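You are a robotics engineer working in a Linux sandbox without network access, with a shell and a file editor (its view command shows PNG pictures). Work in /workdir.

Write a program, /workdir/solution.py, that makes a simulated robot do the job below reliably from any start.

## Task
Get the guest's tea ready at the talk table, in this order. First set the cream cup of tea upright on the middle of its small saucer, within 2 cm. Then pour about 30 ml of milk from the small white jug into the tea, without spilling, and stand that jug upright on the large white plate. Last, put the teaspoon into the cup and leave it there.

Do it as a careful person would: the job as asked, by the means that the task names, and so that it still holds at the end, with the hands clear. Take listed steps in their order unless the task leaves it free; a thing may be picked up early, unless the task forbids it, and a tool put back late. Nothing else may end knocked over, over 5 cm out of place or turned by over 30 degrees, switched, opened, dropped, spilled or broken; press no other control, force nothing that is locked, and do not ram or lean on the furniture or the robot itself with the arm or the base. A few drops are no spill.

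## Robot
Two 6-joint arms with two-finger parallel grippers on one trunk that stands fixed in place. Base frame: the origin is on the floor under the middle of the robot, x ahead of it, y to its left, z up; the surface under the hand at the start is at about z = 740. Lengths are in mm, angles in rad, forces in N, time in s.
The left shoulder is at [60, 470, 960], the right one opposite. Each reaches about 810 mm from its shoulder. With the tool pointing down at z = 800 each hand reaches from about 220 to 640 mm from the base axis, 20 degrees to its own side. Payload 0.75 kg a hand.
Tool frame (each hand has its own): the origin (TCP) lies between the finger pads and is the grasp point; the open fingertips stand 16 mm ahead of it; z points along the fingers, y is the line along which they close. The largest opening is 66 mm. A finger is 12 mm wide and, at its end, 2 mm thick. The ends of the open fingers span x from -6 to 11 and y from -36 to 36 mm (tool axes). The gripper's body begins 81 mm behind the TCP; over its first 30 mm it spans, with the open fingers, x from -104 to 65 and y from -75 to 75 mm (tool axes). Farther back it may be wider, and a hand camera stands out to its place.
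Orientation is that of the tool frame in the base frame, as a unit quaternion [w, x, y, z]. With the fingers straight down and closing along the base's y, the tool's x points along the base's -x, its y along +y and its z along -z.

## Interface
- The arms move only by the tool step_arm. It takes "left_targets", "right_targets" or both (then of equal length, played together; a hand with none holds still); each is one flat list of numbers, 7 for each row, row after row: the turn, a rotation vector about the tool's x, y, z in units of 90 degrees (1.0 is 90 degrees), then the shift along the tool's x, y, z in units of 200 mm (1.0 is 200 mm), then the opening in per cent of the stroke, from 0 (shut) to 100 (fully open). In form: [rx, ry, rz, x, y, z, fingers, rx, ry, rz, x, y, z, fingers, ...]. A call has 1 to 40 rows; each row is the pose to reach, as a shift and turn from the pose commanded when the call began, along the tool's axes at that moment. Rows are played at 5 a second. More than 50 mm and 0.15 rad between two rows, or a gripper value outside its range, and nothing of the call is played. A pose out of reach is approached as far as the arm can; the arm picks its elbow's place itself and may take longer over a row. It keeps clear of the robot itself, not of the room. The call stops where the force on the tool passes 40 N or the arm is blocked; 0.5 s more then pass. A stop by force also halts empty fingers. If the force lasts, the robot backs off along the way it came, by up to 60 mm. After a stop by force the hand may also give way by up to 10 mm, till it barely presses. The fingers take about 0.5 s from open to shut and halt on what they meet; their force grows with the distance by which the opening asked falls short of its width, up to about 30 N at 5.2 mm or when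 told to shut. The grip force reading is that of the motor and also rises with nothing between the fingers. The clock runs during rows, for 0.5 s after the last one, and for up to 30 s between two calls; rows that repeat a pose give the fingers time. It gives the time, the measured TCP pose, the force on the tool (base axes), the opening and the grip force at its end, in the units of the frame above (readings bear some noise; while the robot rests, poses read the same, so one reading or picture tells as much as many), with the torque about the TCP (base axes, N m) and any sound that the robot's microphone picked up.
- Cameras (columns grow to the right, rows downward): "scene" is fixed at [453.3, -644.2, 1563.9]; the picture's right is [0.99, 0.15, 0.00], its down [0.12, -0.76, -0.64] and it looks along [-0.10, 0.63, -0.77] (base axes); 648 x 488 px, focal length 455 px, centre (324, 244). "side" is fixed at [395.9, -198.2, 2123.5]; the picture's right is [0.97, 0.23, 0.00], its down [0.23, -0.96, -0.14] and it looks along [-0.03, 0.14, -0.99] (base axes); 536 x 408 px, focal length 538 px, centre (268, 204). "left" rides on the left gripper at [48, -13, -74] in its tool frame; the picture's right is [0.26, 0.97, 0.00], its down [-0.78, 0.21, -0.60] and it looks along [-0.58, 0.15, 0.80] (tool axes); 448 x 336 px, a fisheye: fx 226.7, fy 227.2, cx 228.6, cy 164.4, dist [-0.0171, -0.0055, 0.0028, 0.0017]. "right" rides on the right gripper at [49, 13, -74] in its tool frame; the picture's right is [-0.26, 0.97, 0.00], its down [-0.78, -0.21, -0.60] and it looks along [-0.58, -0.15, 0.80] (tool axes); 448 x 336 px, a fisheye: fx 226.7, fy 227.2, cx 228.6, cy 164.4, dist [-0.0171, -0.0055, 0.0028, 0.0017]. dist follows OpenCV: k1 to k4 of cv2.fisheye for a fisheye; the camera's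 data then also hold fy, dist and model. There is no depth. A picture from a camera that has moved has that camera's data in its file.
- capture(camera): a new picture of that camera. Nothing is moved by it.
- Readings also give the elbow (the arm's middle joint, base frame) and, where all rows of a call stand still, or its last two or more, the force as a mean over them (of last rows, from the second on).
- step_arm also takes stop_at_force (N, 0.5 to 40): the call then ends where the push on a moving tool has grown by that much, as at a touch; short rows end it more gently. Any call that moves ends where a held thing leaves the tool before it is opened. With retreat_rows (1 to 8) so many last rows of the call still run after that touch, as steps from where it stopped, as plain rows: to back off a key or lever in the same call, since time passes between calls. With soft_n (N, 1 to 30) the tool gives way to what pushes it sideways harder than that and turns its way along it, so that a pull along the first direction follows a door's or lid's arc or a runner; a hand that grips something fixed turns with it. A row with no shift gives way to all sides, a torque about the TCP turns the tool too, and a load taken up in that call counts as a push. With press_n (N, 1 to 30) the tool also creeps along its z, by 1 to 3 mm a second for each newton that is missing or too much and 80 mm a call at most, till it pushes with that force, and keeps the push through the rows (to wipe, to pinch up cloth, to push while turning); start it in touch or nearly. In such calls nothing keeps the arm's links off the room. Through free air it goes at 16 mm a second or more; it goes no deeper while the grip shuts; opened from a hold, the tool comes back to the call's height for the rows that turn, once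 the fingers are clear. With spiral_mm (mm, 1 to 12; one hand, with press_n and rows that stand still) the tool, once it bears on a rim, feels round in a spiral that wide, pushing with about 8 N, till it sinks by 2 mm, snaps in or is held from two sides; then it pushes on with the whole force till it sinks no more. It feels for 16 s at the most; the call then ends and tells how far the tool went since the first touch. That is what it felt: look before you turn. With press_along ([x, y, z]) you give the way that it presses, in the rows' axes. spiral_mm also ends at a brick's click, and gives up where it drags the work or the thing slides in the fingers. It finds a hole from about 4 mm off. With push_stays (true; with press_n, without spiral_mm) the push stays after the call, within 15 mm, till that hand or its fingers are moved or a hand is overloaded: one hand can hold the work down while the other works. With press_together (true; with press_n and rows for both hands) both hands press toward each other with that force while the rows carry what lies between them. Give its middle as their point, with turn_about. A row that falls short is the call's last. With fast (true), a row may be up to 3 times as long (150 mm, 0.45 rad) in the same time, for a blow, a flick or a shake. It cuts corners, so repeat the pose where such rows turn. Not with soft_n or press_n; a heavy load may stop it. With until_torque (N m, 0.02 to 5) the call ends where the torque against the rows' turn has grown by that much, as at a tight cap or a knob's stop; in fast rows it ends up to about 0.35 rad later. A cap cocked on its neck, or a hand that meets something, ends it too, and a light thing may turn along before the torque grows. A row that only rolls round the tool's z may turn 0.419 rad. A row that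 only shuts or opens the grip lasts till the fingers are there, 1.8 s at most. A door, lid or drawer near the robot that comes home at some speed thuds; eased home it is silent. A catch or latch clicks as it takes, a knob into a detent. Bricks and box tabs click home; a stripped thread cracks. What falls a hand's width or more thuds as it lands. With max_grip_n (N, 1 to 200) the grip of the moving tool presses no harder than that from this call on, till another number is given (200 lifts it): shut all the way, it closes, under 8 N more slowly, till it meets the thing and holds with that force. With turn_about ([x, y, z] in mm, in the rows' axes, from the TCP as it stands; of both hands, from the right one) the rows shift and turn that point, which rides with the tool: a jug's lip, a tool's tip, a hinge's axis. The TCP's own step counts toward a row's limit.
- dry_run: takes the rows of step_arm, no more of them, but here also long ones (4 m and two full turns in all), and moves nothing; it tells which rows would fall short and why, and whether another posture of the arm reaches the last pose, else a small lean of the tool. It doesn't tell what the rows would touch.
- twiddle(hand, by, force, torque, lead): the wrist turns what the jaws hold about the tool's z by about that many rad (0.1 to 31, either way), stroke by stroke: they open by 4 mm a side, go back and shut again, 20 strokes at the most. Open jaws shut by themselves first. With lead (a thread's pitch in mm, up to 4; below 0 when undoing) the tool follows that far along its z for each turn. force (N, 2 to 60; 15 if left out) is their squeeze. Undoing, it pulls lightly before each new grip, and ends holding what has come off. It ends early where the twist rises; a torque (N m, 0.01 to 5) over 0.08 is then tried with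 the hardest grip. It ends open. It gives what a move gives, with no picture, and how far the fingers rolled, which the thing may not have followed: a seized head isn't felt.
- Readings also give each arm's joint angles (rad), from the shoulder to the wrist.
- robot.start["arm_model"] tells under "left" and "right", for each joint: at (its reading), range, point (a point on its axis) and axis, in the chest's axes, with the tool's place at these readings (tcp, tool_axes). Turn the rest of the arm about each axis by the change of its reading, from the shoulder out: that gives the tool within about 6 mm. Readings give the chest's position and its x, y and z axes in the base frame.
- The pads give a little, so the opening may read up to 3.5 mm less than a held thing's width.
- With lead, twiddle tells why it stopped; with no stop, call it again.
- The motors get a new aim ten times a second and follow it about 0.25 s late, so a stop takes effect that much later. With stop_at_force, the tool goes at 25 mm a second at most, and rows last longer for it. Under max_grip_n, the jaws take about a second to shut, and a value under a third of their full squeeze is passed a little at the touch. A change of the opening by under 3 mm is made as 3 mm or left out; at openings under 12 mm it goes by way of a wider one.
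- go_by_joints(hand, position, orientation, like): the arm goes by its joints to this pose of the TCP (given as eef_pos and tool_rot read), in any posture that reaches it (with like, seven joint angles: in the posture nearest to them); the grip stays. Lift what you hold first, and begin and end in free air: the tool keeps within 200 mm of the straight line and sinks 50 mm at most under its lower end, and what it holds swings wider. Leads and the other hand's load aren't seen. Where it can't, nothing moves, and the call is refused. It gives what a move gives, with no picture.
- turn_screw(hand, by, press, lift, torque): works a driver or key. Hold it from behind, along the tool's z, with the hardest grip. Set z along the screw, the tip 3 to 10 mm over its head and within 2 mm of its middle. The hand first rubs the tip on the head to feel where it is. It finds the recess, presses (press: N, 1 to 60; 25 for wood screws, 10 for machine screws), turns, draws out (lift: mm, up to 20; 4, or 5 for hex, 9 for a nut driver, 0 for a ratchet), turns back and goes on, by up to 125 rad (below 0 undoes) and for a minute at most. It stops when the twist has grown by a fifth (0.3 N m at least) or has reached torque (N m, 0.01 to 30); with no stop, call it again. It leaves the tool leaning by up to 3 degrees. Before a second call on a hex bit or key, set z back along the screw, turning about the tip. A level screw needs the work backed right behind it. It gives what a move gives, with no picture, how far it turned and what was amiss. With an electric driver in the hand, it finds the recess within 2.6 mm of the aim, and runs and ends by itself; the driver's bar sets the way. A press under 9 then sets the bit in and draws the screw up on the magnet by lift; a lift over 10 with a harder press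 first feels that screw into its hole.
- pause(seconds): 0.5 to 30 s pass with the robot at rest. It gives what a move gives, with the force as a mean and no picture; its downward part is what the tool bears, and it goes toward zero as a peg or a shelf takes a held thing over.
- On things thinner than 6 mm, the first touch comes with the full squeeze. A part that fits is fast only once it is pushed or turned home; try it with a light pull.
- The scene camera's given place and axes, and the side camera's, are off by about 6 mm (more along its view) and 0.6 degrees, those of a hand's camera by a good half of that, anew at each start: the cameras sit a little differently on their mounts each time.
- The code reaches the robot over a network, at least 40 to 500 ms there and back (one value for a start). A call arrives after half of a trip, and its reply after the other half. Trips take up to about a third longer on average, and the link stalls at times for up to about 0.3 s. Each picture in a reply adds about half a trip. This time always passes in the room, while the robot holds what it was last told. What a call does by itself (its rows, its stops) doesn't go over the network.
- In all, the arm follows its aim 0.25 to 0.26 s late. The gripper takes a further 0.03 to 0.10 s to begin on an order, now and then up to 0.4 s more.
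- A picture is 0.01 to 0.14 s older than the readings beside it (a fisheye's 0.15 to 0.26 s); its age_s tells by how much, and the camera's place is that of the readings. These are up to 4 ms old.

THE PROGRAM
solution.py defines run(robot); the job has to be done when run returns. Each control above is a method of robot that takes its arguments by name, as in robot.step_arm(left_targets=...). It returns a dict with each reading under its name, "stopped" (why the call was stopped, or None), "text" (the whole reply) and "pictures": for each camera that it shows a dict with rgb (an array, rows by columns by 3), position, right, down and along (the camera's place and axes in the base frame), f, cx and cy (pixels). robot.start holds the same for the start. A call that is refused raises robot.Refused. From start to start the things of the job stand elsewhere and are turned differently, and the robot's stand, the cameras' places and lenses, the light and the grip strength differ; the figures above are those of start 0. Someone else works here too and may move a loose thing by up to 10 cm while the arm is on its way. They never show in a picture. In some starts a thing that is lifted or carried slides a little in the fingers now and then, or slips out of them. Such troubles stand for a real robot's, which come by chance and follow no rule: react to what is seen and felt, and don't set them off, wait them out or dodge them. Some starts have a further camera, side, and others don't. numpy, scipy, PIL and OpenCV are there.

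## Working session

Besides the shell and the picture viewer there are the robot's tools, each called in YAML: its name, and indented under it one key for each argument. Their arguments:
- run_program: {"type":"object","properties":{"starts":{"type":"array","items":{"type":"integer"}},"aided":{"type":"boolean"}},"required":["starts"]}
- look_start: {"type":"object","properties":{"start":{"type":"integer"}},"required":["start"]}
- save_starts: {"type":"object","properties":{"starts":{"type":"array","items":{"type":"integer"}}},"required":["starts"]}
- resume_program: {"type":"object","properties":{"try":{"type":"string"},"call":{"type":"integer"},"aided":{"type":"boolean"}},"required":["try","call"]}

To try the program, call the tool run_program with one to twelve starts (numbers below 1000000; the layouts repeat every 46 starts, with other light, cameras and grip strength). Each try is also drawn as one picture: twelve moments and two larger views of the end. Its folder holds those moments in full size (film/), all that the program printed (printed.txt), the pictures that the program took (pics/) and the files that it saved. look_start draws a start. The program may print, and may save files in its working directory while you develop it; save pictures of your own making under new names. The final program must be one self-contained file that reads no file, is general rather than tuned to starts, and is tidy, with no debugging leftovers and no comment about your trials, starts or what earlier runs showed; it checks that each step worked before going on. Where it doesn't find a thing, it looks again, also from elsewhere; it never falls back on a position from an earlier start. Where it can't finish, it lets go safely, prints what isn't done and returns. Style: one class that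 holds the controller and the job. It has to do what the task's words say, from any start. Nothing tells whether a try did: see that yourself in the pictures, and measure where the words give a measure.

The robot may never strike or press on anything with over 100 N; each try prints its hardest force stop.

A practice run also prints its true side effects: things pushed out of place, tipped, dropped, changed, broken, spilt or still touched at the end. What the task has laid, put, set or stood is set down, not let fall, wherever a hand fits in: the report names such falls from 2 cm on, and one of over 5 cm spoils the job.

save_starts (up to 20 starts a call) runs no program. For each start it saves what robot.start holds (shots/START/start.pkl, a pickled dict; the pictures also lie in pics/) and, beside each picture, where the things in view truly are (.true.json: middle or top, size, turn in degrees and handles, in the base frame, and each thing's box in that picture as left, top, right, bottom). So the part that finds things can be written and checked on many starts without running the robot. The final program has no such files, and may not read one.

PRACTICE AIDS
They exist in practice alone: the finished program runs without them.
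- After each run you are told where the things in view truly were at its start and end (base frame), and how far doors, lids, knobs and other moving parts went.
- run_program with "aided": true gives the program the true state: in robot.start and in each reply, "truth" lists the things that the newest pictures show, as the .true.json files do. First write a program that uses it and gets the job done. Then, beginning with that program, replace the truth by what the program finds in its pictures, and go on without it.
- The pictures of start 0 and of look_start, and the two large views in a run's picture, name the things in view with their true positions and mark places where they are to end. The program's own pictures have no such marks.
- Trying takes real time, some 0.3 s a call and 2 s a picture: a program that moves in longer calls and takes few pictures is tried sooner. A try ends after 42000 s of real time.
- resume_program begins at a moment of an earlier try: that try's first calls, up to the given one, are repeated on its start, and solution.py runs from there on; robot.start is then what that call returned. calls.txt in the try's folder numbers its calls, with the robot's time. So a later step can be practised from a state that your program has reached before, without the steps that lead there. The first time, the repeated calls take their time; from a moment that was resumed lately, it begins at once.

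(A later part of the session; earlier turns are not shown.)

```bash
cd /workdir; cat src/d_arm.py src/d_grips.py
```

```text
# ---------------------------------------------------------------- the arms

HANDS = {"left": -1.0, "right": 1.0}
UPPER_ARM = np.array([60.0, 0.0, 300.0])
FOREARM, WRIST_TO_TCP = 300.0, 199.8
JOINTS_LOW = np.array([-1.5, -1.0, 0.78, -2.6, 0.25, -2.85])
JOINTS_HIGH = np.array([2.2, 1.12, 2.7, 2.6, 2.08, 2.85])
MOMENT_EASY, MOMENT_HIGH = 11.9, 12.85


def other_than(hand):
    return "left" if hand == "right" else "right"


def shoulder(hand):
    return np.array([60.0, -470.0 * HANDS[hand], 960.0])


def parked(hand):
    """Out of the other arm's way and of the fixed cameras' view of the table."""
    return pose(pointing(-20 * DEG * HANDS[hand], 90 * DEG), [255, -560 * HANDS[hand], 1030])


def arm_frames(hand, q):
    """The tool's pose, and each joint's axis and a point on it."""
    side = HANDS[hand]
    upper = rot_z(side * q[..., 0]) @ rot_y(q[..., 1])
    fore = upper @ rot_y(q[..., 2] - np.pi / 2) @ rot_x(side * q[..., 3])
    tool = fore @ rot_y(q[..., 4]) @ rot_x(side * q[..., 5]) @ rot_y(np.pi / 2)
    elbow = shoulder(hand) + upper @ UPPER_ARM
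    wrist = elbow + FOREARM * fore[..., 0]
    base = shoulder(hand) + 0 * elbow
    axes = [side * UP + 0 * elbow, upper[..., 1], upper[..., 1],
            side * fore[..., 0], fore[..., 1], side * tool[..., 2]]
    return (pose(tool, wrist + WRIST_TO_TCP * tool[..., 2]), np.stack(axes, -2),
            np.stack([base, base, elbow, wrist, wrist, wrist], -2))


def tool_pose(hand, q):
    return arm_frames(hand, q)[0]


def solve_arm(hand, T):
    """Joint angles for the tool's pose with the wrist bent down; NaN where out of reach."""
    side, upper = HANDS[hand], norm(UPPER_ARM)
    wrist = T[..., :3, 3] - WRIST_TO_TCP * T[..., :3, 2] - shoulder(hand)
    waist, far = heading(wrist), norm(wrist)
    rise = np.arcsin(wrist[..., 2] / far)
    far = np.where(far < upper + FOREARM, far, np.nan)
    lift = np.arccos((upper ** 2 + far ** 2 - FOREARM ** 2) / (2 * upper * far)) + rise
    dip = np.arccos((FOREARM ** 2 + far ** 2 - upper ** 2) / (2 * FOREARM * far)) - rise
    lean = np.arctan2(UPPER_ARM[2], UPPER_ARM[0]) - lift
    M = transposed(rot_z(waist) @ rot_y(dip)) @ T[..., :3, :3] @ rot_y(-np.pi / 2)
    return np.stack([side * waist, lean, dip - lean + np.pi / 2,
                     side * np.arctan2(M[..., 1, 0], -M[..., 2, 0]),
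                     np.arccos(np.clip(M[..., 0, 0], -1, 1)),
                     side * np.arctan2(M[..., 0, 1], M[..., 0, 2])], -1)


def shoulder_moment(q, load):
    """What the arm's own weight and a load in kg put on the shoulder, in N m."""
    lean, dip = q[..., 1], q[..., 1] + q[..., 2] - np.pi / 2
    elbow = UPPER_ARM[0] * np.cos(lean) + UPPER_ARM[2] * np.sin(lean)
    wrist = elbow + FOREARM * np.cos(dip)
    ahead = np.cos(dip) * np.cos(q[..., 4]) - np.sin(dip) * np.sin(q[..., 4]) * np.cos(q[..., 3])
    return 9.81e-3 * (0.9 * (elbow + 1.5 * wrist + 80 * ahead) + load * (wrist + WRIST_TO_TCP * ahead))


def joint_margin(q, load=0.0):
    """Room to the nearest joint limit or to the most that the shoulder can lift, in rad."""
    room = np.minimum(q - JOINTS_LOW, JOINTS_HIGH - q) * [1, 1, 0.6, 1, 1, 1]
    strength = np.minimum(0.25 * (MOMENT_HIGH - shoulder_moment(q, load)),
                          3 * (q[..., 2] - 0.64 - 0.38 * load))
    return np.nan_to_num(np.minimum(room.min(-1), strength), nan=-9)


def path_margin(q, load=0.0):
    """The least joint margin along each path; negative where the wrist would flip."""
    jump = np.nan_to_num(np.abs(np.diff(q, axis=-2))).max((-1, -2), initial=0)
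    return np.where(jump < 0.7, joint_margin(q, load).min(-1), -9)


def joint_lags(q, load):
    """How far weight and friction leave each joint off its command, turning back and forward."""
    moment = shoulder_moment(q, load)
    return DEG * np.array([[0.18, 0.2 + 0.26 * moment, 0.7, 0.15, 0.3, 0.15],
                           [-0.17, 0.04 * moment, -0.2, -0.23, -0.15, -0.3]])


def lag_shares(way):
    """Weights of the two lags for joints that last turned this way, from -1 to 1."""
    return np.array([1 - way, 1 + way]) / 2


def stretched(q, load):
    """Whether friction would read as a collision if shoulder and elbow turned opposite ways."""
    return q[..., 2] < 0.97 + 0.4 * load


def resampled(path, run, along):
    return np.stack([np.interp(along, run, q) for q in path.T], 1)


def stairs(hand, path, load):
    """The path in legs; a stretched arm rises by one of shoulder and elbow, then sinks by the other."""
    step, far = np.diff(path, axis=0), stretched(path, load)
    opposed = (step[:, 1] * step[:, 2] < 0) & (far[:-1] | far[1:])
    legs, done = [], 0
    for first, last in np.flatnonzero(np.diff(np.r_[0, opposed, 0])).reshape(-1, 2):
        rise = (np.abs(path[last] - path[first])[1:3] * [2 * FOREARM, FOREARM]).min()
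        if rise > 3:
            q = resampled(path, range(len(path)), np.linspace(first, last, 2 * int(rise / 25) + 3))
            tops = q[1::2].copy()
            tops[:, 1:3] = np.minimum(q[:-1:2], q[2::2])[:, 1:3]
            T, _, points = arm_frames(hand, q[1::2])
            q[1::2] = solve_arm(hand, shifted(T, (arm_frames(hand, tops)[2] - points)[:, -1]))
            legs += [path[done:first + 1], *np.stack([q[:-1], q[1:]], 1)]
            done = last
    return [leg for leg in [*legs, path[done:]] if len(leg) > 1]


def slab(sections, spacing):
    """Points on a body given by rectangles: rows of z, x from, x to, y from, y to."""
    sections = np.array(sections, float)
    spans = np.ptp(sections[:, 0]), np.ptp(sections[:, 1:3]), np.ptp(sections[:, 3:])
    w, u, v = grid(*[np.linspace(0, 1, int(span / spacing) + 2) for span in spans])
    z = sections[0, 0] + w * spans[0]
    x0, x1, y0, y1 = [np.interp(z, sections[:, 0], column) for column in sections[:, 1:].T]
    on_face = (w % 1 == 0) | (u % 1 == 0) | (v % 1 == 0)
    return np.c_[x0 + u * (x1 - x0), y0 + v * (y1 - y0), z][on_face]


def finger_parts(width, spacing):
    """Convex parts of both fingers, in the tool's frame."""
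    sections = [[-81, -26, 18, 7, 26], [-56, -27, 19, 7, 26], [-47, -25, 27, 6.5, 26],
                [-36, -21, 20, 5, 23], [-8, -11, 13, 2.5, 13], [17, -2, 8, 0, 2.3]]
    parts = [slab(sections[i:j], spacing) + [0, width / 2, 0] for i, j in ((0, 4), (3, 6))]
    return parts + [part * [1, -1, 1] for part in parts]


def finger_shape(width):
    """The finger edges that a hand's own camera sees against the room."""
    outer = CubicSpline([0, 0.5, 1], [[8, 2.2, 16.9], [12.9, 13.1, -8], [17.5, 22.2, -30]])
    edges = [outer(np.linspace(1, 0.05, 38)), np.linspace([7.1, 0, 16.9], [-0.8, 0, 16.9], 10),
             np.linspace([-2.1, 0.1, 15.8], [-25.9, 6.7, -50], 59)]
    return thing([0, 1], [0, 0], [band((edge + [0, width / 2, 0]) * [1, side, 1], 0, (side,), (1,))
                                  for side in (1, -1) for edge in edges])


HAND_PARTS = [slab([[-111, -30, 30, -75, 75], [-81, -30, 30, -75, 75]], 25),
              slab([[-115, -104, 0, -40, 40], [-78, -104, 0, -40, 40]], 25),
              slab([[-125, 20, 68, -35, 35], [-68, 30, 68, -35, 35]], 25),
              slab([[-225, -35, 35, -35, 35], [-111, -45, 45, -45, 45]], 35)]
LINK = slab([[0, -35, 35, -35, 35], [300, -35, 35, -35, 35]], 40)


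def arm_parts(hand, q):
    """Convex parts of the arm behind the fingers, in the base frame."""
    T, axes, points = arm_frames(hand, q)
    parts = [apply(T, part) for part in HAND_PARTS]
    for joint in (1, 2):
        along = unit(points[..., joint + 1, :] - points[..., joint, :])
        R = np.stack([np.cross(axes[..., joint, :], along), axes[..., joint, :], along], -1)
        parts.append(apply(pose(R, points[..., joint, :]), LINK))
    return parts


def stride(hand, path):
    """Length of each step of a joint path, a rad of turn counting as 300 mm."""
    T = tool_pose(hand, path)
    turn = norm(rot_vector(transposed(T[:-1, :3, :3]) @ T[1:, :3, :3]))
    joint = np.abs(np.diff(path, axis=0)).max(1)
    return np.maximum(norm(np.diff(T[:, :3, 3], axis=0)), 300 * np.maximum(turn, joint))


def blend(A, B, count=12):
    """Poses along the straight way from A to B."""
    twist = twist_between(A, B)
    return np.array([nudged(A, share * twist) for share in np.linspace(0, 1, count)])


def rising(hand, q, by):
    """The joint path straight up, or up and toward the shoulder where the arm is too short."""
    T = tool_pose(hand, q)
    inward = level(heading(shoulder(hand) - T[:3, 3]))
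    for back in (0, 0.3, 0.8):
        path = solve_arm(hand, blend(T, shifted(T, by * (UP + back * inward)), 6))
        if joint_margin(path).min() >= min(0, joint_margin(q)) - 0.05:
            return path
    return q[None]


def gap_to_room(points):
    """Distance from the table, the robot's own platform and whatever stands at the ends."""
    x, y, z = np.moveaxis(points, -1, 0)
    platform = np.maximum(x - 182, z - 836)
    ends = np.maximum(np.maximum(450 - np.abs(y), 400 - x), z - 990)
    return np.minimum(z - TABLE, np.minimum(platform, ends))


# ---------------------------------------------------------------- grasps and goals
# Grasps are tool poses in a thing's frame; all are entered and left from straight above.
# A goal is a table of a carried thing's poses, options by steps, set at another thing's place.

PAD = np.array([3.0, 0.0, 17.0])
LIFT, HOVER = 30.0, 65.0
TWIST_HIGH, SWING_HIGH = 0.33, 17 * DEG
DRY_TILT = 35 * DEG
POUR_TILTS = np.arange(0, 71, 5) * DEG


def lifted(T, heights):
    return shifted(T, np.multiply.outer(heights, UP))


def pinches(turns, tips, sags, costs, **hold):
    """Grasps with the fingertips at tips, as made and as they are once the thing hangs."""
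    hanging = Rotation.from_rotvec(sags).as_matrix() @ turns
    return Record(poses=pose(turns, tips - turns @ PAD), hanging=pose(hanging, tips - hanging @ PAD),
                  costs=costs, **hold)


def wall_pinches(radius, rim, sectors, leans, **hold):
    """One finger inside the vessel and one outside; the more they lean, the less deep.

    Leans below zero are kept small, as they bring the fingers' broad edge down on the rim.
    """
    around, way, lean = grid(np.r_[sectors, -sectors] * DEG, [-np.pi / 2, np.pi / 2], leans * DEG)
    depth = np.interp(lean, [20 * DEG, 45 * DEG], [23, 14]) + np.minimum(lean, 0) / (10 * DEG)
    tips = (radius * level(around) + np.outer(rim - depth, UP)
            + level(around + way) * (depth * np.tan(lean) / 2)[:, None])
    return pinches(pointing(around + way, np.pi / 2 - lean), tips,
                   4.5 * DEG * level(around + np.pi / 2), 0.5 * (lean - 15 * DEG) ** 2,
                   widths=(2.0, 10.0), brink=rim - 9, **hold)


def stem_pinches():
    """Across the spoon's handle, with the fingertips just clear of the table."""
    way, lean, roll = grid([0, np.pi], np.arange(-40, 41, 10) * DEG, np.array([-10, 0, 10]) * DEG)
    tips = np.c_[-28 + 0 * lean, 0 * lean, 0.8 + 5 * np.abs(np.sin(lean)) + 5 * np.abs(roll)]
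    return pinches(rot_x(roll) @ pointing(way, np.pi / 2 - lean), tips, 0 * tips,
                   0.5 * lean ** 2 + 2 * np.abs(roll), widths=(1.5, 9.5), opening=24, mass=0.02)


def all_round(steps):
    return pose(rot_z(np.arange(24) * 15 * DEG))[:, None] @ steps


def goal_at(on, steps, touching=(), watched=False):
    return Record(on=on, steps=steps, touching=touching, watched=watched)


def standing_on(dish, hover, seat):
    return goal_at(dish, all_round(lifted(pose(), [hover, seat])), [dish])


def pouring():
    """The jug from upright beside the cup through POUR_TILTS, its lip coming in over the rim."""
    tilts, out, up = np.array([[0, 12, 24, 36, 48, 60, 72], [86, 62, 38, 20, 13, 12, 12],
                               [50, 52, 52, 46, 36, 24, 15]])
    lip = PchipInterpolator(tilts * DEG, np.c_[out, 0 * out, CUP_RIM[1] + up])(POUR_TILTS)
    steps = pose(rot_y(-POUR_TILTS), lip - rot_y(-POUR_TILTS) @ LIP)
    belly, share = apply(steps, [0, 0, 32]), np.clip(2 - POUR_TILTS / DRY_TILT * 2, 0, 1)
    swung = [shifted(steps, apply(pose(rot_z(swing * share)), belly[:, None])[:, 0] - belly)
             for swing in np.array([0, -45, 45, -90, 90]) * DEG]
    return goal_at("cup", np.concatenate([all_round(steps) for steps in swung]), watched=True)


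def dipping():
    """The spoon above the cup, and with its tip just off the bottom."""
    tips = np.array([[16, 0, CUP_RIM[1] + 18], [16, 0, 10]])
    steps = [all_round(pose(R, tips - R @ SPOON_TIP)) for R in rot_y(np.array([58, 66, 74]) * DEG)]
    return goal_at("cup", np.concatenate(steps), ["cup", "saucer"])


def reach_of(hand, steps, grasps, load):
    """Least joint margin along the steps, for each grasp and each option.

    There is none where a tilted thing's weight would twist it round between the pads.
    """
    def margin(tool):
        twist = load * np.abs((np.cross(steps[..., :3, 2], UP) * tool[..., :3, 1]).sum(-1)).max(-1)
        return np.where(twist < TWIST_HIGH, path_margin(solve_arm(hand, tool), load), -9)

    return np.reshape([margin(steps @ grasp) for grasp in grasps], (len(grasps), len(steps)))


def strain_risk(q, load):
    return 120 * max(shoulder_moment(q, load).max() - MOMENT_EASY, 0) ** 2


def safest(options, count):
    """The least risky of so many options; the longer the search, the more risk ends it."""
    best = None
    for tried, option in enumerate(islice(options, count)):
        if option and (not best or option.risk < best.risk):
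            best = option
        if best and best.risk <= 6 * tried + 2:
            break
    return best


def pour_tilt(jug):
    return np.arctan2(jug[2, 0], jug[2, 2])


GRASPS = dict(cup=wall_pinches(41.5, CUP_RIM[1], np.r_[40:180:10], np.r_[-30:41:10, 45],
                               opening=32, mass=0.35),
              jug=wall_pinches(28.5, LIP[2], np.r_[40:61:10, 80:111:10], np.r_[-20:31:10, 35, 40],
                               opening=30, mass=0.37),
              spoon=stem_pinches())
SEATS = dict(cup=standing_on("saucer", 31, 5.0), jug=standing_on("plate", 35, 5.5))
POURING, DIPPING, ON_TABLE = pouring(), dipping(), standing_on(None, LIFT, 0)
```

```bash
cd /workdir; cat src/f_motion.py src/g_plan.py
```

```text
    # ------------------------------------------------------------ moving

    def cloud(self, hand, path):
        """Points on the arm, its fingers and its load at each posture."""
        front = [apply(self.value[name], skin(self.shapes[name])) for name in self.held_by(hand)]
        front += finger_parts(6 if front else self.width(hand), 14)
        parts = arm_parts(hand, path) + [apply(tool_pose(hand, path), np.vstack(front))]
        return np.concatenate(parts, -2)

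    def clearance(self, hand, path, width=None, touching=()):
        """Least gap around the arm and its load at each posture.

        The load, or else the fingers, may meet the things named in touching, and the table.
        """
        T, held = tool_pose(hand, path), self.held_by(hand)
        parts = [np.concatenate(arm_parts(hand, path), -2),
                 apply(T, np.vstack(finger_parts(width or self.width(hand), 14)))]
        parts += [apply(T @ self.value[name], skin(self.shapes[name])) for name in held]
        gap = gap_to_room(np.concatenate(parts[:1] if touching else parts, -2)).min(-1)
        for name in set(self.known()) - set(held):
            points = np.concatenate(parts[:-1] if name in touching else parts, -2)
            place, wary = self.where(name), 12 if name == "glass" else 0
            near = norm(points - place[:3, 3]).min(-1) < 220
            gap[near] = np.minimum(gap[near],
                                   gap_to(self.shapes[name], place, points[near]).min(-1) - wary)
        return gap

    def send(self, hand, commands):
        """Play the commanded poses."""
        arm = self.arms[hand]
        for part in np.split(commands, range(40, len(commands), 40)):
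            steps = inverse(arm.command) @ part
            rows = np.c_[rot_vector(steps[:, :3, :3]) / (90 * DEG), steps[:, :3, 3] / 200,
                         np.full(len(steps), arm.grip)]
            before = self.read_joints(hand)
            self.views.clear()
            try:
                self.reading = self.robot.step_arm(**{f"{hand}_targets": rows.ravel().tolist()})
            except self.robot.Refused as refusal:
                raise Hitch(f"the {hand} arm refused a move: {refusal}") from refusal
            self.fade_play(hand, self.read_joints(hand) - before)
            arm.command = part[-1]
            if self.reading["stopped"]:
                arm.command = self.read_pose(hand)
                raise Hitch(f"the {hand} arm stopped: {self.reading['stopped']}")

    def drive(self, hand, postures, learn=True):
        """Run through true postures, five a second, leading each joint by its known lag."""
        arm, at = self.arms[hand], self.read_joints(hand)
        commands, moved = [solve_arm(hand, arm.command)], np.zeros(6, bool)
        for goal in postures - self.joint_error(hand):
            step = goal - at
            moves = np.abs(step) > 0.0012
            arm.way = np.where(moves, np.sign(step), arm.way)
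            at, moved = np.where(moves, goal, at), moved | moves
            if stretched(goal, arm.load) and arm.way[1] * arm.way[2] < 0:
                idle = 1 if 2 * abs(step[1]) < abs(step[2]) else 2
                arm.way[idle], moved[idle] = -0.5 * np.sign(arm.way[idle]), True
            shares = lag_shares(arm.way)
            lag = (shares * (joint_lags(goal, arm.load) + arm.lag)).sum(0)
            command = np.where(moved, goal - lag, commands[-1])
            count = int(stride(hand, np.array([commands[-1], command]))[0] / 40) + 1
            commands += list(np.linspace(commands[-1], command, count + 1)[1:])
        self.send(hand, tool_pose(hand, np.array(commands[1:] + 3 * commands[-1:])))
        if learn:
            missed = (shares == 1) * moved * (self.read_joints(hand) - goal)
            arm.lag = np.clip(arm.lag + 0.8 * missed, -1.2 * DEG, 1.2 * DEG)

    def settle(self, hand, T, within):
        """Take out the remaining error, sparing joints that would have to turn back."""
        weight = spread(1 / DEG ** 2, 1)
        for _ in range(4):
            here, axes, points = arm_frames(hand, self.joints(hand))
            miss = twist_between(here, T) * weight
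            if norm(miss) < within:
                break
            effect = (np.c_[axes, np.cross(axes, here[:3, 3] - points)] * weight).T
            options = []
            for used in np.stack(grid(*[[0, 1]] * 6), 1):
                part = effect * used
                step = np.linalg.solve(part.T @ part + 400 * np.eye(6), part.T @ miss)
                scatter = np.where(step * self.arms[hand].way < 0, REVERSAL_SCATTER, 0.25) * used
                options.append((norm(miss - effect @ step) ** 2 + scatter @ scatter, step))
            step = min(options, key=lambda option: option[0])[1]
            if not step.any():
                break
            for leg in stairs(hand, self.joints(hand) + [0 * step, step], self.arms[hand].load):
                self.drive(hand, leg[1:])

    def relax(self, hand):
        """Command no more than bears the arm's weight, so that it does not creep on at rest."""
        arm, q = self.arms[hand], self.read_joints(hand)
        arm.way = BALANCED
        command = q - (lag_shares(arm.way) * joint_lags(q, arm.load)).sum(0)
        self.send(hand, tool_pose(hand, np.linspace(solve_arm(hand, arm.command), command, 3)[1:]))

    def follow(self, hand, path, pace=35, within=3.0):
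        """Follow a joint path at up to pace mm a row; within None ends it against something."""
        load = self.arms[hand].load
        if path_margin(path, load) < min(-0.07, joint_margin(self.joints(hand), load) - 0.02):
            raise Hitch(f"the way is out of the {hand} arm's reach")
        for leg in stairs(hand, path, load):
            run = np.r_[0, np.cumsum(stride(hand, leg) + 1e-6)]
            rows = int(1.57 * run[-1] / pace) + 2
            calls = rows // 34 + 1
            for call in range(calls):
                along = (call + eased(-(-rows // calls))[1:]) * run[-1] / calls
                self.drive(hand, resampled(leg, run, along), learn=within is not None)
        if within is not None:
            self.settle(hand, tool_pose(hand, path[-1]), within)
            if self.held_by(hand):
                self.relax(hand)

    def straight(self, hand, T, **options):
        self.follow(hand, solve_arm(hand, blend(self.where(hand), T)), **options)

    def route(self, hand, goal):
        """A joint path to the goal posture whose gap to everything widens away from both ends."""
        def gaps(path):
            apart = other.query(self.cloud(hand, path)[:, ::2], distance_upper_bound=80)[0]
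            return np.minimum(self.clearance(hand, path), apart.min(1) - 25)

        def exits(q):
            """Clear ways out of a posture: up, or first round and away from the other arm."""
            for swing, rise in zip(*grid([0, 0.3], [0, 50, 100, 160, 230])):
                turned = q - swing * np.eye(6)[0]
                path = np.vstack([np.linspace(q, turned, 6 if swing else 0), rising(hand, turned, rise)])
                gap = gaps(path)
                if gap.min() >= min(12, gap[0] - 2):
                    yield Record(path=path, gap=gap, length=rise + 500 * swing)

        other = cKDTree(self.cloud(other_than(hand), self.joints(other_than(hand))))
        best, least = None, np.inf
        for out, back in sorted(product(exits(self.joints(hand)), exits(goal)),
                                key=lambda ends: ends[0].length + ends[1].length):
            middle = np.linspace(out.path[-1], back.path[-1], 30)
            path = np.vstack([out.path, middle, back.path[::-1]])
            gap = np.r_[out.gap, gaps(middle), back.gap[::-1]]
            run = np.r_[0, np.cumsum(norm(np.diff(tool_pose(hand, path)[:, :3, 3], axis=0)))]
            wanted = np.minimum(gap[0] + 0.4 * run, gap[-1] + 0.4 * (run[-1] - run)) - 3
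            short = np.maximum(np.minimum(wanted, 40) - gap, 0).max()
            if short < least and gap.min() >= min(12, gap[0] - 2, gap[-1] - 2):
                best, least = path, short - 2
            if least < 0:
                break
        return best

    def travel(self, hand, T, **options):
        path = self.route(hand, solve_arm(hand, T))
        if path is None:
            raise Hitch(f"the {hand} arm has no free way")
        self.follow(hand, path, **options)

    def carry_route(self, name, start, goal):
        """A clear joint path for a held thing from pose to pose; its risk grows with its height."""
        hand, grasp, load = self.holder(name), inverse(self.value[name]), GRASPS[name].mass
        ends = solve_arm(hand, np.array([start, goal]) @ grasp)
        needed = min(12, self.clearance(hand, ends, 12).min() - 2)
        easy, share = min(0.04, joint_margin(ends, load).min()) - 0.02, np.linspace(0, 1, 31)
        hump = np.minimum(1, 6 * np.minimum(share, 1 - share))[:, None]
        bow = np.outer(np.sin(np.pi * share), level(heading((goal - start)[:3, 3]) + np.pi / 2))
        detours = sorted(zip(*grid([0, 8, 20, 55, 95, 135], [0, -40, 40, -90, 90, -150, 150])),
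                         key=lambda detour: 5 * detour[0] + abs(detour[1]))
        turn = heading((goal @ inverse(start))[:3, 0])
        for spin in (turn, turn - np.copysign(2 * np.pi, turn)):
            direct = blend(start, pose(rot_z(-spin) @ goal[:3, :3], goal[:3, 3]), len(share))
            direct[:, :3, :3] = rot_z(spin * share) @ direct[:, :3, :3]
            for rise, aside in detours:
                places = shifted(direct, rise * hump * UP + aside * bow)
                path = solve_arm(hand, places @ grasp)
                if (places[:, 0, 3].min() > min(CLEAR_AREA[0][0], start[0, 3], goal[0, 3]) - 5
                        and joint_margin(path, load).min() >= easy
                        and np.abs(np.diff(path, axis=0)).max() < 0.5
                        and self.clearance(hand, path, 12).min() >= needed):
                    return Record(path=path, risk=max(rise - 20, 0))
        return None

    def set_grip(self, hand, width):
        arm = self.arms[hand]
        arm.grip = float(np.clip(width / 0.66, 0, 100))
        self.send(hand, np.array([arm.command] * 3))

    def withdraw(self, hand):
        """Draw the empty fingers up from whatever they are at, and open them."""
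        if self.width(hand) < 55:
            self.follow(hand, rising(hand, self.joints(hand), 55), pace=9, within=10)
            self.set_grip(hand, 66)

    def park(self, hand):
        self.withdraw(hand)
        if norm(twist_between(self.where(hand), parked(hand))) > 60:
            self.travel(hand, parked(hand), within=25)

    # ------------------------------------------------------------ planning

    def ranked(self, costs):
        """Indices by rising cost; after each setback, other options get a chance."""
        return np.argsort(costs + self.random.uniform(0, 0.01 + 0.06 * self.setbacks, len(costs)))

    def viewpoints(self, hand, target, distances, elevation, others, marks):
        """Postures that show the target past the other arm's postures, the best first.

        Of the marks, given from the target with x along the view, most must be in sight.
        """
        mount = self.value[f"{hand} camera"]
        azimuth, dip, roll, far = grid(np.arange(36) * 10 * DEG,
                                       elevation + np.array([-22, -18, -13, -7, 0, 8, 16]) * DEG,
                                       np.arange(8) * 45 * DEG, distances)
        sight, ray = pointing(azimuth, dip) @ rot_z(roll), unit(mount[:3, 2] + UP)
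        R = sight @ rot(unit(np.cross(ray, UP)) * np.arccos(ray[2]))
        eyes = target - far[:, None] * sight[:, :, 2]
        q = solve_arm(hand, pose(R, eyes - R @ mount[:3, 3]))
        cost = (far / 60 + 4 * np.abs(dip - elevation) + 0.3 * np.abs(np.sin(roll))
                + 0.2 * np.abs(np.nan_to_num(q) - self.joints(hand)).sum(1) + stretched(q, 0.1))
        order = np.argsort(cost)
        obstacles = cKDTree(self.cloud(other_than(hand), others).reshape(-1, 3))
        for i in order[joint_margin(q[order]) > 0.02]:
            rays = np.linspace(apply(pose(rot_z(azimuth[i]), target), marks), eyes[i], 21)
            aside = obstacles.query(rays, distance_upper_bound=30)[0]
            shown = (aside > np.clip(0.09 * norm(rays - rays[0]), 8, 25)).all(0).mean()
            if shown > 0.6 and self.clearance(hand, q[[i]])[0] > 20:
                apart = obstacles.query(self.cloud(hand, q[i]), distance_upper_bound=70)[0].min()
                if apart > 38:
                    yield Record(posture=q[i], risk=max(far[i] - 250, 0) / 3
                                 + 40 * max(0.85 - shown, 0) + max(60 - apart, 0) / 2)

    def tea_viewpoints(self, watcher, pour):
        far_wall = TEA_RADIUS * level(np.linspace(-36, 36, 9) * DEG) + (TEA_LEVEL - 76) * UP
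        found = self.viewpoints(watcher, self.where("cup")[:3, 3] + 80 * UP,
                                [170, 205, 250, 300, 360, 430], 43 * DEG,
                                pour[POUR_TILTS > DRY_TILT - DEG], far_wall)
        return sorted(islice(found, 12), key=lambda viewpoint: viewpoint.risk)

    def go_to_any(self, hand, viewpoints):
        for viewpoint in islice(viewpoints, 12):
            path = self.route(hand, viewpoint.posture)
            if path is not None:
                self.follow(hand, path, within=12)
                return True
        return False

    def vantage(self, hand, target, elevation):
        return self.go_to_any(hand, self.viewpoints(hand, target, [260, 320, 400, 480], elevation,
                                                    self.joints(other_than(hand)), [0 * UP]))

    def steps_of(self, goal, hand=None):
        """The goal's options in place.

        A pour leaves the watching hand room, spares a far arm and clears the cup's handle.
        """
        target = self.where(goal.on)
        place = target[:3, 3]
        if not goal.watched:
            return shifted(goal.steps, place)
        side = heading(goal.steps[:, -1, :3, 3]) - heading(shoulder(other_than(hand)) - place)
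        steps, home = goal.steps[np.abs(wrap(side)) > 15 * DEG], (shoulder(hand) - place) * [1, 1, 0]
        across = steps[..., :3, 1]
        nearer = np.interp(norm(home), [630, 680], [0, 14]) * (across @ unit(home))
        off_handle = np.abs(wrap(heading(steps[..., :3, 3]) - heading(target[:3, 0])))
        higher = np.interp(off_handle, [22 * DEG, 42 * DEG], [12, 0])
        return lifted(shifted(steps, place + across * nearer[..., None]), higher)

    def way_to(self, name, start, goal, margin=-0.04, gap=2):
        """The easiest of the goal's options for a held thing: the path there, and its steps."""
        def way(i):
            views = self.tea_viewpoints(other_than(hand), q[i]) if goal.watched else [Record(risk=0)]
            route = views and self.carry_route(name, start, steps[i, 0])
            return route and Record(path=route.path, steps=steps[i], goal=goal, risk=route.risk
                                    + views[0].risk + strain_risk(np.vstack([route.path, q[i]]), load))

        hand, grasp, load = self.holder(name), inverse(self.value[name]), GRASPS[name].mass
        steps = self.steps_of(goal, hand)
        q, ease = solve_arm(hand, steps @ grasp), reach_of(hand, steps, [grasp], load)[0]
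        effort = np.abs(np.nan_to_num(q[:, 0] - solve_arm(hand, start @ grasp))).sum(1)
        return safest((way(i) for i in self.ranked(0.04 * effort - np.minimum(ease, 0.3))
                       if ease[i] > margin
                       and self.clearance(hand, q[i], 12, goal.touching).min() > gap), 6)

    def plan(self, name, *goals):
        """A hand and a grasp that take the standing thing through each goal in turn."""
        def tried(plan):
            with self.supposing(name, inverse(plan.hanging), plan.hand):
                start, plan.risk = descent[1], 0
                for goal in goals:
                    way = self.way_to(name, start, goal, spare, 7 - self.dead_ends)
                    if not way:
                        return None
                    start, plan.risk = way.steps[0], plan.risk + way.risk
            return plan

        family, descent = GRASPS[name], lifted(self.where(name), [HOVER, LIFT, 0])
        plans, costs, spare = [], [], 0.04 - 0.02 * self.dead_ends
        for hand in HANDS:
            ease = reach_of(hand, descent[None], family.poses, family.mass)[:, 0]
            for goal in goals:
                reach = reach_of(hand, self.steps_of(goal, hand), family.hanging[ease > 0], family.mass)
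                ease[ease > 0] = np.minimum(ease[ease > 0], reach.max(1) - spare)
            for i in np.flatnonzero(ease > 0):
                plans.append(Record(hand=hand, grasp=family.poses[i], hanging=family.hanging[i]))
                costs.append(family.costs[i] - min(ease[i], 0.3))
        return safest((tried(plan) for plan in map(plans.__getitem__, self.ranked(costs))
                       if self.clearance(plan.hand, solve_arm(plan.hand, descent @ plan.grasp),
                                         family.opening, [name]).min() > 8), 30)

    def bare_table(self, name):
        """The goal of standing the thing anywhere on the free middle of the table."""
        gaps = np.min([gap_to(self.shapes[other], self.where(other), FREE_SPOTS + 15 * UP)
                       for other in self.known() if other != name], 0)
        spots = FREE_SPOTS[gaps > min(norm(skin(self.shapes[name])[:, :2]).max() + 15, gaps.max() - 1)]
        return goal_at(None, np.concatenate([shifted(ON_TABLE.steps, spot) for spot in spots]),
                       ON_TABLE.touching)

    def relay(self, name, goal):
        """The way, or else the plan, to a stop on the table from where a new grasp reaches the goal."""
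        def ease(hand, steps):
            """How easily one grasp serves both each stop and these steps."""
            able = reach_of(hand, steps, family.hanging, family.mass).max(1, keepdims=True)
            return np.minimum(reach_of(hand, stops, family.poses[able[:, 0] > 0], family.mass),
                              able[able[:, 0] > 0]).max(0, initial=-1)

        def tried(i):
            stop = goal_at(None, stops[[i]], ON_TABLE.touching)
            with self.supposing(name, stops[i, -1]):
                onward = self.plan(name, goal)
            there = onward and (self.way_to(name, here, stop) if holder else self.plan(name, stop))
            if there:
                there.risk += onward.risk
            return there

        family, holder, here = GRASPS[name], self.holder(name), self.where(name)
        stops = self.bare_table(name).steps
        arriving = ([reach_of(holder, stops, [inverse(self.value[name])], family.mass)[0]]
                    if holder else [ease(hand, here[None, None]) for hand in HANDS])
        leaving = [ease(hand, self.steps_of(goal, hand)) for hand in HANDS]
        both = np.minimum(np.minimum(np.max(arriving, 0), np.max(leaving, 0)), 0.25)
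        order = self.ranked(norm(stops[:, -1, :3, 3] - here[:3, 3]) / 5000 - both)
        return safest(map(tried, order[both[order] > 0][::3]), 12)

    def or_relay(self, name, goal, direct):
        """The direct way or plan, unless one by way of a stop is clearly safer."""
        if not direct or direct.risk > RELAY_RISK:
            relay = self.relay(name, goal)
            if relay and (not direct or relay.risk + RELAY_RISK < direct.risk):
                return relay
        if not direct:
            self.dead_ends = min(self.dead_ends + 1, 3)
            raise Hitch(f"no hand can take the {name} to the {goal.on}")
        return direct
```

```bash
cd /workdir; cat src/e_estimate.py src/e_find.py
```

```text
# ---------------------------------------------------------------- the controller and the job

class Hitch(Exception):
    """A step went wrong and may be tried again."""


class Unfinished(Exception):
    """The job cannot go on."""


def spread(turn, shift):
    """Standard deviations of a pose, from degrees and mm."""
    return np.r_[np.broadcast_to(turn, 3) * DEG, np.broadcast_to(shift, 3)]


JOINT_ERROR = np.array([1.5, 0.9, 0.8, 2.6, 1.6, 2.2]) * DEG
JOINT_PLAY = np.array([0.12, 0.12, 0.15, 0.2, 0.2, 0.25]) * DEG
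REVERSAL_SCATTER = np.array([0.9, 2.5, 1.5, 0.5, 0.5, 0.3])
BALANCED = np.array([0, 0.75, 0.45, 0, 0, 0])
STANDING = spread([0.05, 0.05, 8], [8, 8, 0.2])
HELD_MATCH, MATCH, FOUND, SURE = 0.28, 0.38, 0.44, 0.65
SHOWN, NEAR, RELAY_RISK = 0.3, 14.0, 30
HANDLED = "cup", "jug"
MILK, ML_PER_MM, ML_PER_RAD = 30.0, 4.7, 6.5 / DEG
WORK_AREA = (200, -440), (800, 330)
LOOKOUTS = np.array([[370, 60, TABLE], [400, -220, TABLE], [540, 120, TABLE], [580, -200, TABLE]])
CLEAR_AREA = (335, -310), (690, 210)
FREE_SPOTS = np.stack(grid(np.arange(340, 581, 40), np.arange(-140, 141, 40), [TABLE]), 1)


class TeaService:
    def __init__(self, robot):
        self.robot, self.reading, self.random = robot, robot.start, np.random.default_rng(0)
        self.shapes = dict(cup=cup_shape(TEA_LEVEL), saucer=dish_shape(64.8, 16.3, 0.35),
                           jug=jug_shape(), plate=dish_shape(98.0, 19.5, 1.3),
                           spoon=spoon_shape(), glass=glass_shape())
        self.fixed = [name for name in ("scene", "side") if name in robot.start["pictures"]]
        names = [*self.shapes, *(f"{name} camera" for name in [*self.fixed, *HANDS]),
                 *(f"{hand} {part}" for hand in HANDS for part in ("error", "play"))]
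        self.slot = {name: slice(6 * i, 6 * i + 6) for i, name in enumerate(names)}
        self.cov = np.zeros((6 * len(names),) * 2)
        self.value, self.parent, self.arms, self.views = {}, {}, {}, {}
        self.tea_before, self.poured, self.deepest = None, 0.0, DRY_TILT + 12 * DEG
        self.setbacks = self.dead_ends = 0
        self.empty = {name: [] for name in self.shapes}
        for name in self.fixed:
            self.assume(f"{name} camera", stated_pose(robot.start["pictures"][name]), spread(0.5, 5))
        for hand in HANDS:
            mount = inverse(self.read_pose(hand)) @ stated_pose(robot.start["pictures"][hand])
            self.assume(f"{hand} camera", mount, spread(0.28, 2.8), hand)
            self.assume(f"{hand} error", np.zeros(6), JOINT_ERROR)
            self.assume(f"{hand} play", np.zeros(6), JOINT_PLAY)
            self.arms[hand] = Record(command=self.read_pose(hand), way=np.ones(6),
                                     lag=np.zeros((2, 6)), grip=100.0, load=0.0, taken=None)

    # ------------------------------------------------------------ readings and the estimate

    def read_pose(self, hand):
        w, x, y, z = self.reading[f"{hand}_tool_rot"]
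        return pose(Rotation.from_quat([x, y, z, w]).as_matrix(), self.reading[f"{hand}_eef_pos"])

    def read_joints(self, hand):
        return np.delete(self.reading[f"{hand}_joint angles"], 2)

    def width(self, hand):
        return self.reading[f"{hand}_grip_width"]

    def joint_error(self, hand):
        return self.value[f"{hand} error"] + self.value[f"{hand} play"]

    def joints(self, hand):
        return self.read_joints(hand) + self.joint_error(hand)

    def known(self):
        return [name for name in self.shapes if name in self.value]

    def held_by(self, hand):
        return [name for name in self.known() if self.parent[name] == hand]

    def holder(self, name):
        return self.parent.get(name)

    def assume(self, name, value, deviation, parent=None):
        slot = self.slot[name]
        self.value[name], self.parent[name] = value, parent
        self.cov[slot] = self.cov[:, slot] = 0
        self.doubt(name, deviation)

    def doubt(self, name, deviation):
        self.cov[self.slot[name], self.slot[name]] += np.diag(deviation ** 2)

    def doubt_grip(self, name, turn, shift):
        """A held thing may have swung about the pads and slid between them."""
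        lever = np.eye(6)
        lever[3:, :3] = np.cross(np.eye(3), self.value[name][:3, 3]).T
        lever = lever * spread([turn, 1.3 * turn, turn], [shift, 0.4 * shift, shift])
        self.cov[self.slot[name], self.slot[name]] += lever @ lever.T

    def belief(self):
        return dict(self.value), dict(self.parent), self.cov.copy()

    def believe(self, belief):
        self.value, self.parent, self.cov = dict(belief[0]), dict(belief[1]), belief[2].copy()

    @contextmanager
    def supposing(self, name, value=None, parent=None):
        """Try out a place for the thing; the estimate is as before afterwards."""
        belief = self.belief()
        if value is not None:
            self.assume(name, value, STANDING, parent)
        try:
            yield
        finally:
            self.believe(belief)

    def fade_play(self, hand, travel):
        """What is known of the joints' play holds less, the farther each has turned."""
        slot, kept = self.slot[f"{hand} play"], np.exp(-(np.abs(travel) + norm(travel)) / 0.4)
        self.value[f"{hand} play"] = self.value[f"{hand} play"] * kept
        self.cov[slot] *= kept[:, None]
        self.cov[:, slot] *= kept
        self.doubt(f"{hand} play", JOINT_PLAY * np.sqrt(1 - kept ** 2))
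        self.doubt(f"{hand} error", 0.03 * JOINT_ERROR * np.sqrt(np.abs(travel)))

    def locate(self, name):
        """Pose of a hand, camera or thing, and its motion about the origin per state error."""
        motion = np.zeros((6, len(self.cov)))
        if name is None:
            return np.eye(4), motion
        if name in HANDS:
            T, axes, points = arm_frames(name, self.joints(name))
            for part in ("error", "play"):
                motion[:, self.slot[f"{name} {part}"]] = np.c_[axes, np.cross(points, axes)].T
            return T, motion
        base, motion = self.locate(self.parent[name])
        T, R = base @ self.value[name], base[:3, :3]
        motion[:, self.slot[name]] = np.block([[R, 0 * R], [np.cross(T[:3, 3], R.T).T, R]])
        return T, motion

    def where(self, name):
        return self.locate(name)[0]

    def correct(self, prior, change):
        for name, value in prior.items():
            step = change[self.slot[name]]
            self.value[name] = value + step if value.ndim == 1 else nudged(value, step)

    # ------------------------------------------------------------ seeing

    def view_of(self, camera, picture):
        """The picture prepared for matching, blind where the robot is in the way."""
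        view = make_view(camera, picture)
        eye, blind = self.where(f"{camera} camera"), np.zeros(view.grey.shape, np.uint8)
        for hand in HANDS:
            parts = [apply(self.where(hand), part) for part in finger_parts(self.width(hand), 6)]
            if hand != camera:
                parts += arm_parts(hand, self.joints(hand))
            for part in parts:
                ahead = part[unit(part - eye[:3, 3]) @ eye[:3, 2] > 0.15]
                if len(ahead) > 2:
                    hull = cv2.convexHull(project(picture, eye, ahead).round().astype(np.int32))
                    cv2.fillConvexPoly(blind, hull, 1)
        view.blind = cv2.dilate(blind, np.ones((9, 9), np.uint8)) > 0
        if "dist" in picture:
            v, u = np.indices(blind.shape)
            view.blind |= np.hypot(u - picture["cx"], v - picture["cy"]) > 1.03 * picture["f"]
        return view

    def visible_line(self, view, name, place, eye, spacing):
        """The part of a thing's outline that the view can show, and what share that is."""
        line = outline(self.shapes[name], place, view.picture, eye, spacing)
        seen = in_sight(view, line.uv) & (unit(line.points - eye[:3, 3]) @ eye[:3, 2] > 0.2)
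        for other in {"cup", "jug", "glass"} & set(self.known()) - {name}:
            frame = inverse(self.where(other))
            seen &= ~behind(self.shapes[other], apply(frame, line.points),
                            apply(frame, eye[:3, 3]), 2)
        return part_of(line, seen), seen.mean() if seen.size else 0.0

    def shown(self, view, name, place):
        return self.visible_line(view, name, place, self.where(f"{view.name} camera"), 3.0)[1]

    def sightings(self, view, names, spacing=3.0):
        """Expected outlines in the view, each with its pixels' motion per state error."""
        eye, eye_motion = self.locate(f"{view.name} camera")
        lines = {}
        for name in names:
            if name == "fingers":
                place, motion = self.locate(view.name)
                line = outline(finger_shape(self.width(view.name)), place, view.picture, eye)
                line = part_of(line, in_sight(view, line.uv))
            else:
                place, motion = self.locate(name)
                line = self.visible_line(view, name, place, eye, spacing)[0]
            if len(line.uv) * spacing > 24:
                slopes = pixel_slopes(view.picture, eye, line)
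                line.motion = (np.concatenate([np.cross(line.points[:, None], slopes), slopes], -1)
                               @ (motion - eye_motion))
                lines[name] = line
        return lines

    def search(self, view, names, prior, root):
        """The state error, in standard deviations, that best lays the outlines on edges."""
        found, scatter = np.zeros(root.shape[1]), None
        for stage in range(9):
            lines = self.sightings(view, names, 5.0).values()
            if not lines:
                break
            uv, normal, polarity, motion = [np.concatenate([vars(line)[key] for line in lines])
                                            for key in ("uv", "normal", "polarity", "motion")]
            weight = np.concatenate([np.full(len(line.uv), min(0.8, 25 / len(line.uv)))
                                     for line in lines])
            motion = motion @ root
            across = np.einsum("nc,nck->nk", normal, motion) / np.sqrt(len(uv))
            if scatter is None:
                _, size, ways = np.linalg.svd(across, full_matrices=False)
                scatter = 1.2 * ways[size > 0.2]
            blurred = np.linalg.norm(across @ scatter.T)
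            if blurred < 0.5:
                break
            reach = min([5, 4, 3, 3, 2, 2, 1, 1, 1][stage], int(0.5 * blurred + 0.8))
            steps = self.random.standard_normal((2500, len(scatter))) @ scatter
            steps[0] = 0
            guesses = uv + (steps @ motion.reshape(-1, len(found)).T).reshape(len(steps), -1, 2)
            score = (edge_support(view, reach, guesses, normal, polarity) @ weight
                     - 0.25 * norm(found + steps) ** 2)
            best = steps[np.argsort(-score)[:40]]
            found = found + best[:5].mean(0)
            scatter = (best - best[:5].mean(0)) * np.sqrt(1.3 / len(best))
            self.correct(prior, root @ found)
        return found

    def fit(self, view, names, search=True):
        """Update the estimate with these things' outlines; tells how well each one matched."""
        size, ways = np.linalg.eigh(self.cov)
        root = ways[:, size > 1e-12] * np.sqrt(size[size > 1e-12])
        prior = dict(self.value)
        found = self.search(view, names, prior, root) if search else np.zeros(root.shape[1])
        for reach, leniency in ((3.5, 0.65), (3, 0.8), (2.5, 1), (2, 1), (2, 1)):
            information, pull, match = np.eye(len(found)), np.zeros(len(found)), {}
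            for name, line in self.sightings(view, names).items():
                offset, clear = nearest_edges(view, line.uv, line.normal, line.polarity, reach)
                weight = clear / (1 + (2 * offset / reach) ** 2) ** 2
                match[name] = weight.sum() / (len(weight) + 6)
                if match[name] > leniency * (HELD_MATCH if self.holder(name) else MATCH):
                    across = np.einsum("nc,nck->nk", line.normal, line.motion) @ root
                    weighted = across.T * weight * min(0.6, 50 / len(weight))
                    information += weighted @ across
                    pull += weighted @ (offset + across @ found)
            found = np.linalg.solve(information, pull)
            self.correct(prior, root @ found)
        self.cov = root @ np.linalg.solve(information, root.T)
        return match

    def scan(self, view, name, corner, far_corner, step, yaws, z):
        """The spots of a grid, and the edge support of the thing at each yaw and spot."""
        eye, shape = self.where(f"{view.name} camera"), self.shapes[name]
        spots = np.stack(grid(*[np.arange(a, b, step) for a, b in zip(corner, far_corner)], [z]), 1)
        tile = np.clip(0.15 * (eye[2, 3] - z), 25, 100)
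        tiles = np.unique(spots // tile, axis=0, return_inverse=True)[1].ravel()
        scores = np.zeros((len(yaws), len(spots)))
        for members in (tiles == i for i in range(tiles.max() + 1)):
            middle = spots[members].mean(0)
            distance = norm(middle - eye[:3, 3])
            if (middle - eye[:3, 3]) @ eye[:3, 2] < 0.35 * distance:
                continue
            reach = int(np.clip(round(0.6 * step * view.picture["f"] / distance), 1, 5))
            lines = [outline(shape, pose(rot_z(yaw), middle), view.picture, eye, 3.0 + reach)
                     for yaw in yaws]
            size = np.mean([len(line.uv) for line in lines]) + 10
            for i, line in enumerate(lines):
                slopes = pixel_slopes(view.picture, eye, line).reshape(-1, 3)
                moved = ((spots[members] - middle) @ slopes.T).reshape(members.sum(), -1, 2)
                support = edge_support(view, reach, line.uv + moved, line.normal, line.polarity)
                scores[i, members] = support.sum(1) / size
        return spots, scores

    def match_at(self, view, name, place):
        line, share = self.visible_line(view, name, place, self.where(f"{view.name} camera"), 3.0)
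        if len(line.uv) < 12 or share < SHOWN:
            return 0.0
        offset, clear = nearest_edges(view, line.uv, line.normal, line.polarity, 2.5)
        return (clear / (1 + (0.6 * offset) ** 2) ** 2).sum() / (len(clear) + 10)

    def candidates(self, view, name, corner, far_corner, z):
        """The likeliest places of the thing in that region, as (match, pose), best first."""
        turns = self.shapes[name].turns
        yaws = np.arange(0, 360, 15 if name == "spoon" else 90 if turns else 360) * DEG
        spots, scores = self.scan(view, name, corner, far_corner, 5, yaws, z)
        for other in set(self.known()) - {name}:
            if self.parent[other] is None and abs(self.where(other)[2, 3] - z) < 3:
                apart = 0.8 * (max(self.shapes[name].radii) + max(self.shapes[other].radii))
                scores[:, norm(spots - self.where(other)[:3, 3]) < apart] = 0
        found = []
        while len(found) < 4 and scores.max() > 0.05:
            yaw, spot = yaws[scores.max(1).argmax()], spots[scores.max(0).argmax()]
            scores[:, norm(spots - spot) < 30] = 0
            for half, step, swings in ((9, 3, np.arange(0, 360, 10)), (3, 1, np.arange(-8, 9, 2))):
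                tried = yaw + (swings if turns else swings[:1]) * DEG
                near, score = self.scan(view, name, spot[:2] - half, spot[:2] + half + 1, step, tried, z)
                yaw, spot = tried[score.max(1).argmax()], near[score.max(0).argmax()]
            place = pose(rot_z(yaw), spot)
            found.append((self.match_at(view, name, place), place))
        return sorted(found, key=lambda item: -item[0])

    def track_held(self, name, views):
        """Follow a held thing that has sagged or slid in the fingers."""
        def trial(turn):
            with self.supposing(name):
                self.doubt_grip(name, turn, 0.4 * turn)
                return sum(self.fit(view, [name]).get(name, 0) for view in views), self.value[name]

        self.doubt_grip(name, 1, 0.5)
        match, grip = max(map(trial, (5, 10, 10, 15, 15, 20)), key=lambda result: result[0])
        if match > max(trial(0)[0] + 0.04 * len(views), HELD_MATCH):
            self.assume(name, grip, spread(1.5, 1.5), self.holder(name))

    def look(self, camera, after=0.5):
        """Update the estimate with a picture, unless nothing has moved since that camera's last."""
        if camera not in self.views:
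            self.reading = self.robot.pause(seconds=after)
            view = self.view_of(camera, self.robot.capture(camera=camera)["pictures"][camera])
            for name in self.held_by(camera):
                self.track_held(name, [view])
            view.match = self.fit(view, self.known())
            self.views[camera] = view
        return self.views[camera]

    # ------------------------------------------------------------ finding

    def moved(self, name, place):
        """How far the thing is from place, a rad of turn counting as 40 mm where it shows."""
        twist = twist_between(place, self.where(name))
        return norm(np.r_[twist[3:5], 40 * twist[2] * self.shapes[name].turns])

    def aim_handle(self, views, name):
        """Turn the cup or jug to where the views show its handle, if that is clearly elsewhere."""
        place, turns = self.where(name), np.arange(-180, 180, 3) * DEG
        spot, yaws = place[:2, 3], heading(place[:3, 0]) + turns
        proof = sum(self.scan(view, name, spot, spot + 1, 2, yaws, place[2, 3])[1][:, 0]
                    for view in views)
        if proof.max() > proof[np.abs(turns) < 10 * DEG].max() + 0.035 / len(views) ** 2:
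            self.value[name] = place @ pose(rot_z(turns[proof.argmax()]))
            self.doubt(name, spread([0, 0, 5], 0))

    def find_in(self, views, name, region, z=TABLE):
        """Search the region, and take a place that fits clearly better than the estimate."""
        def score(place, handicap):
            with self.supposing(name, place):
                matches = [self.fit(view, [name]).get(name, 0.0) for view in views]
                return 0.7 * max(matches) + 0.3 * sum(matches) - handicap, matches, self.belief()

        def trial(place):
            handicap = 0.03 + 0.1 * sum(norm(place[:2, 3] - spot) < 25 for spot in self.empty[name])
            if before is not None and norm((place - before)[:2, 3]) > NEAR:
                handicap += 0.1
            elif before is not None and name in HANDLED:
                place = pose(before[:3, :3], place[:3, 3])
            return score(place, handicap)

        before = self.value.get(name)
        stayed = 0.0 if before is None else score(None, 0)[0]
        results = [trial(place) for view in views
                   for match, place in self.candidates(view, name, *region, z)
                   if match > 0.25 and (before is None or self.moved(name, place) > 4)]
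        results = [result for result in results if result[0] > stayed and max(result[1]) > FOUND]
        if results:
            _, matches, belief = max(results, key=lambda result: result[0])
            self.believe(belief)
            for view, match in zip(views, matches):
                view.match[name] = match
        if name in HANDLED and name in self.value and len(views) > 1:
            self.aim_handle(views, name)
        return bool(results)

    def confirm(self, name, *cameras):
        """Whether a camera shows the thing in its place. A new place takes a second camera."""
        for camera in cameras:
            view, place = self.look(camera), self.where(name)
            if self.shown(view, name, place) > SHOWN:
                if view.match.get(name, 0) < SURE:
                    self.find_in([view], name, (place[:2, 3] - 125, place[:2, 3] + 125), place[2, 3])
                if view.match.get(name, 0) > MATCH:
                    if name in HANDLED:
                        self.aim_handle([view], name)
                    if self.moved(name, place) < NEAR:
                        return True
        return False

    def look_around(self):
        """Catch up with whatever has been moved on the table."""
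        for name in self.known():
            if name != "glass" and not self.holder(name):
                self.confirm(name, *self.fixed)

    def forget(self, name):
        self.empty[name].append(self.value.pop(name)[:2, 3])

    def seek(self, name, *cameras):
        """Make sure of where a thing stands, if need be with a free hand's camera."""
        if name not in self.value:
            self.find_in([self.look(camera) for camera in self.fixed], name, WORK_AREA)
        elif self.confirm(name, *cameras, *self.fixed):
            return
        free = [hand for hand in HANDS if not self.held_by(hand)]
        for turn, lookout in enumerate([*LOOKOUTS, *LOOKOUTS]):
            place = self.where(name) if name in self.value else pose(p=lookout)
            hands = sorted(free, key=lambda hand: norm(place[:3, 3] - shoulder(hand)))
            elevation = (45, 65, 55)[turn % 3] * DEG
            hand = next((hand for hand in hands if self.vantage(hand, place[:3, 3], elevation)), None)
            if not hand:
                continue
            seen = name in self.value and self.confirm(name, hand)
            if not seen and name in self.value and self.moved(name, place) < NEAR:
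                self.forget(name)
            if name not in self.value:
                self.find_in([self.look(camera) for camera in (hand, *self.fixed)], name, WORK_AREA)
            self.park(hand)
            if seen:
                return
        raise Unfinished(f"the {name} was not found")

    def survey(self):
        """Find the things in the first pictures, then look again with the arms out of the way."""
        pictures = self.robot.start["pictures"]
        for hand in HANDS:
            self.fit(make_view(hand, pictures[hand]), ["fingers"])
        views = [self.view_of(camera, pictures[camera]) for camera in [*self.fixed, *HANDS]]
        for name in ("plate", "cup", "saucer", "jug"):
            self.find_in(views[:1], name, WORK_AREA)
        for view in views:
            self.fit(view, self.known())
        for name in ("glass", "spoon", "plate", "cup", "saucer", "jug"):
            self.find_in(views, name, WORK_AREA)
        for hand in HANDS:
            self.park(hand)
        for name in self.shapes:
            if self.look(self.fixed[0]).match.get(name, 0) < FOUND:
                self.find_in([self.look(camera) for camera in self.fixed], name, WORK_AREA)
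        for name in self.shapes:
            if name not in self.value and name != "glass":
                self.seek(name)
```

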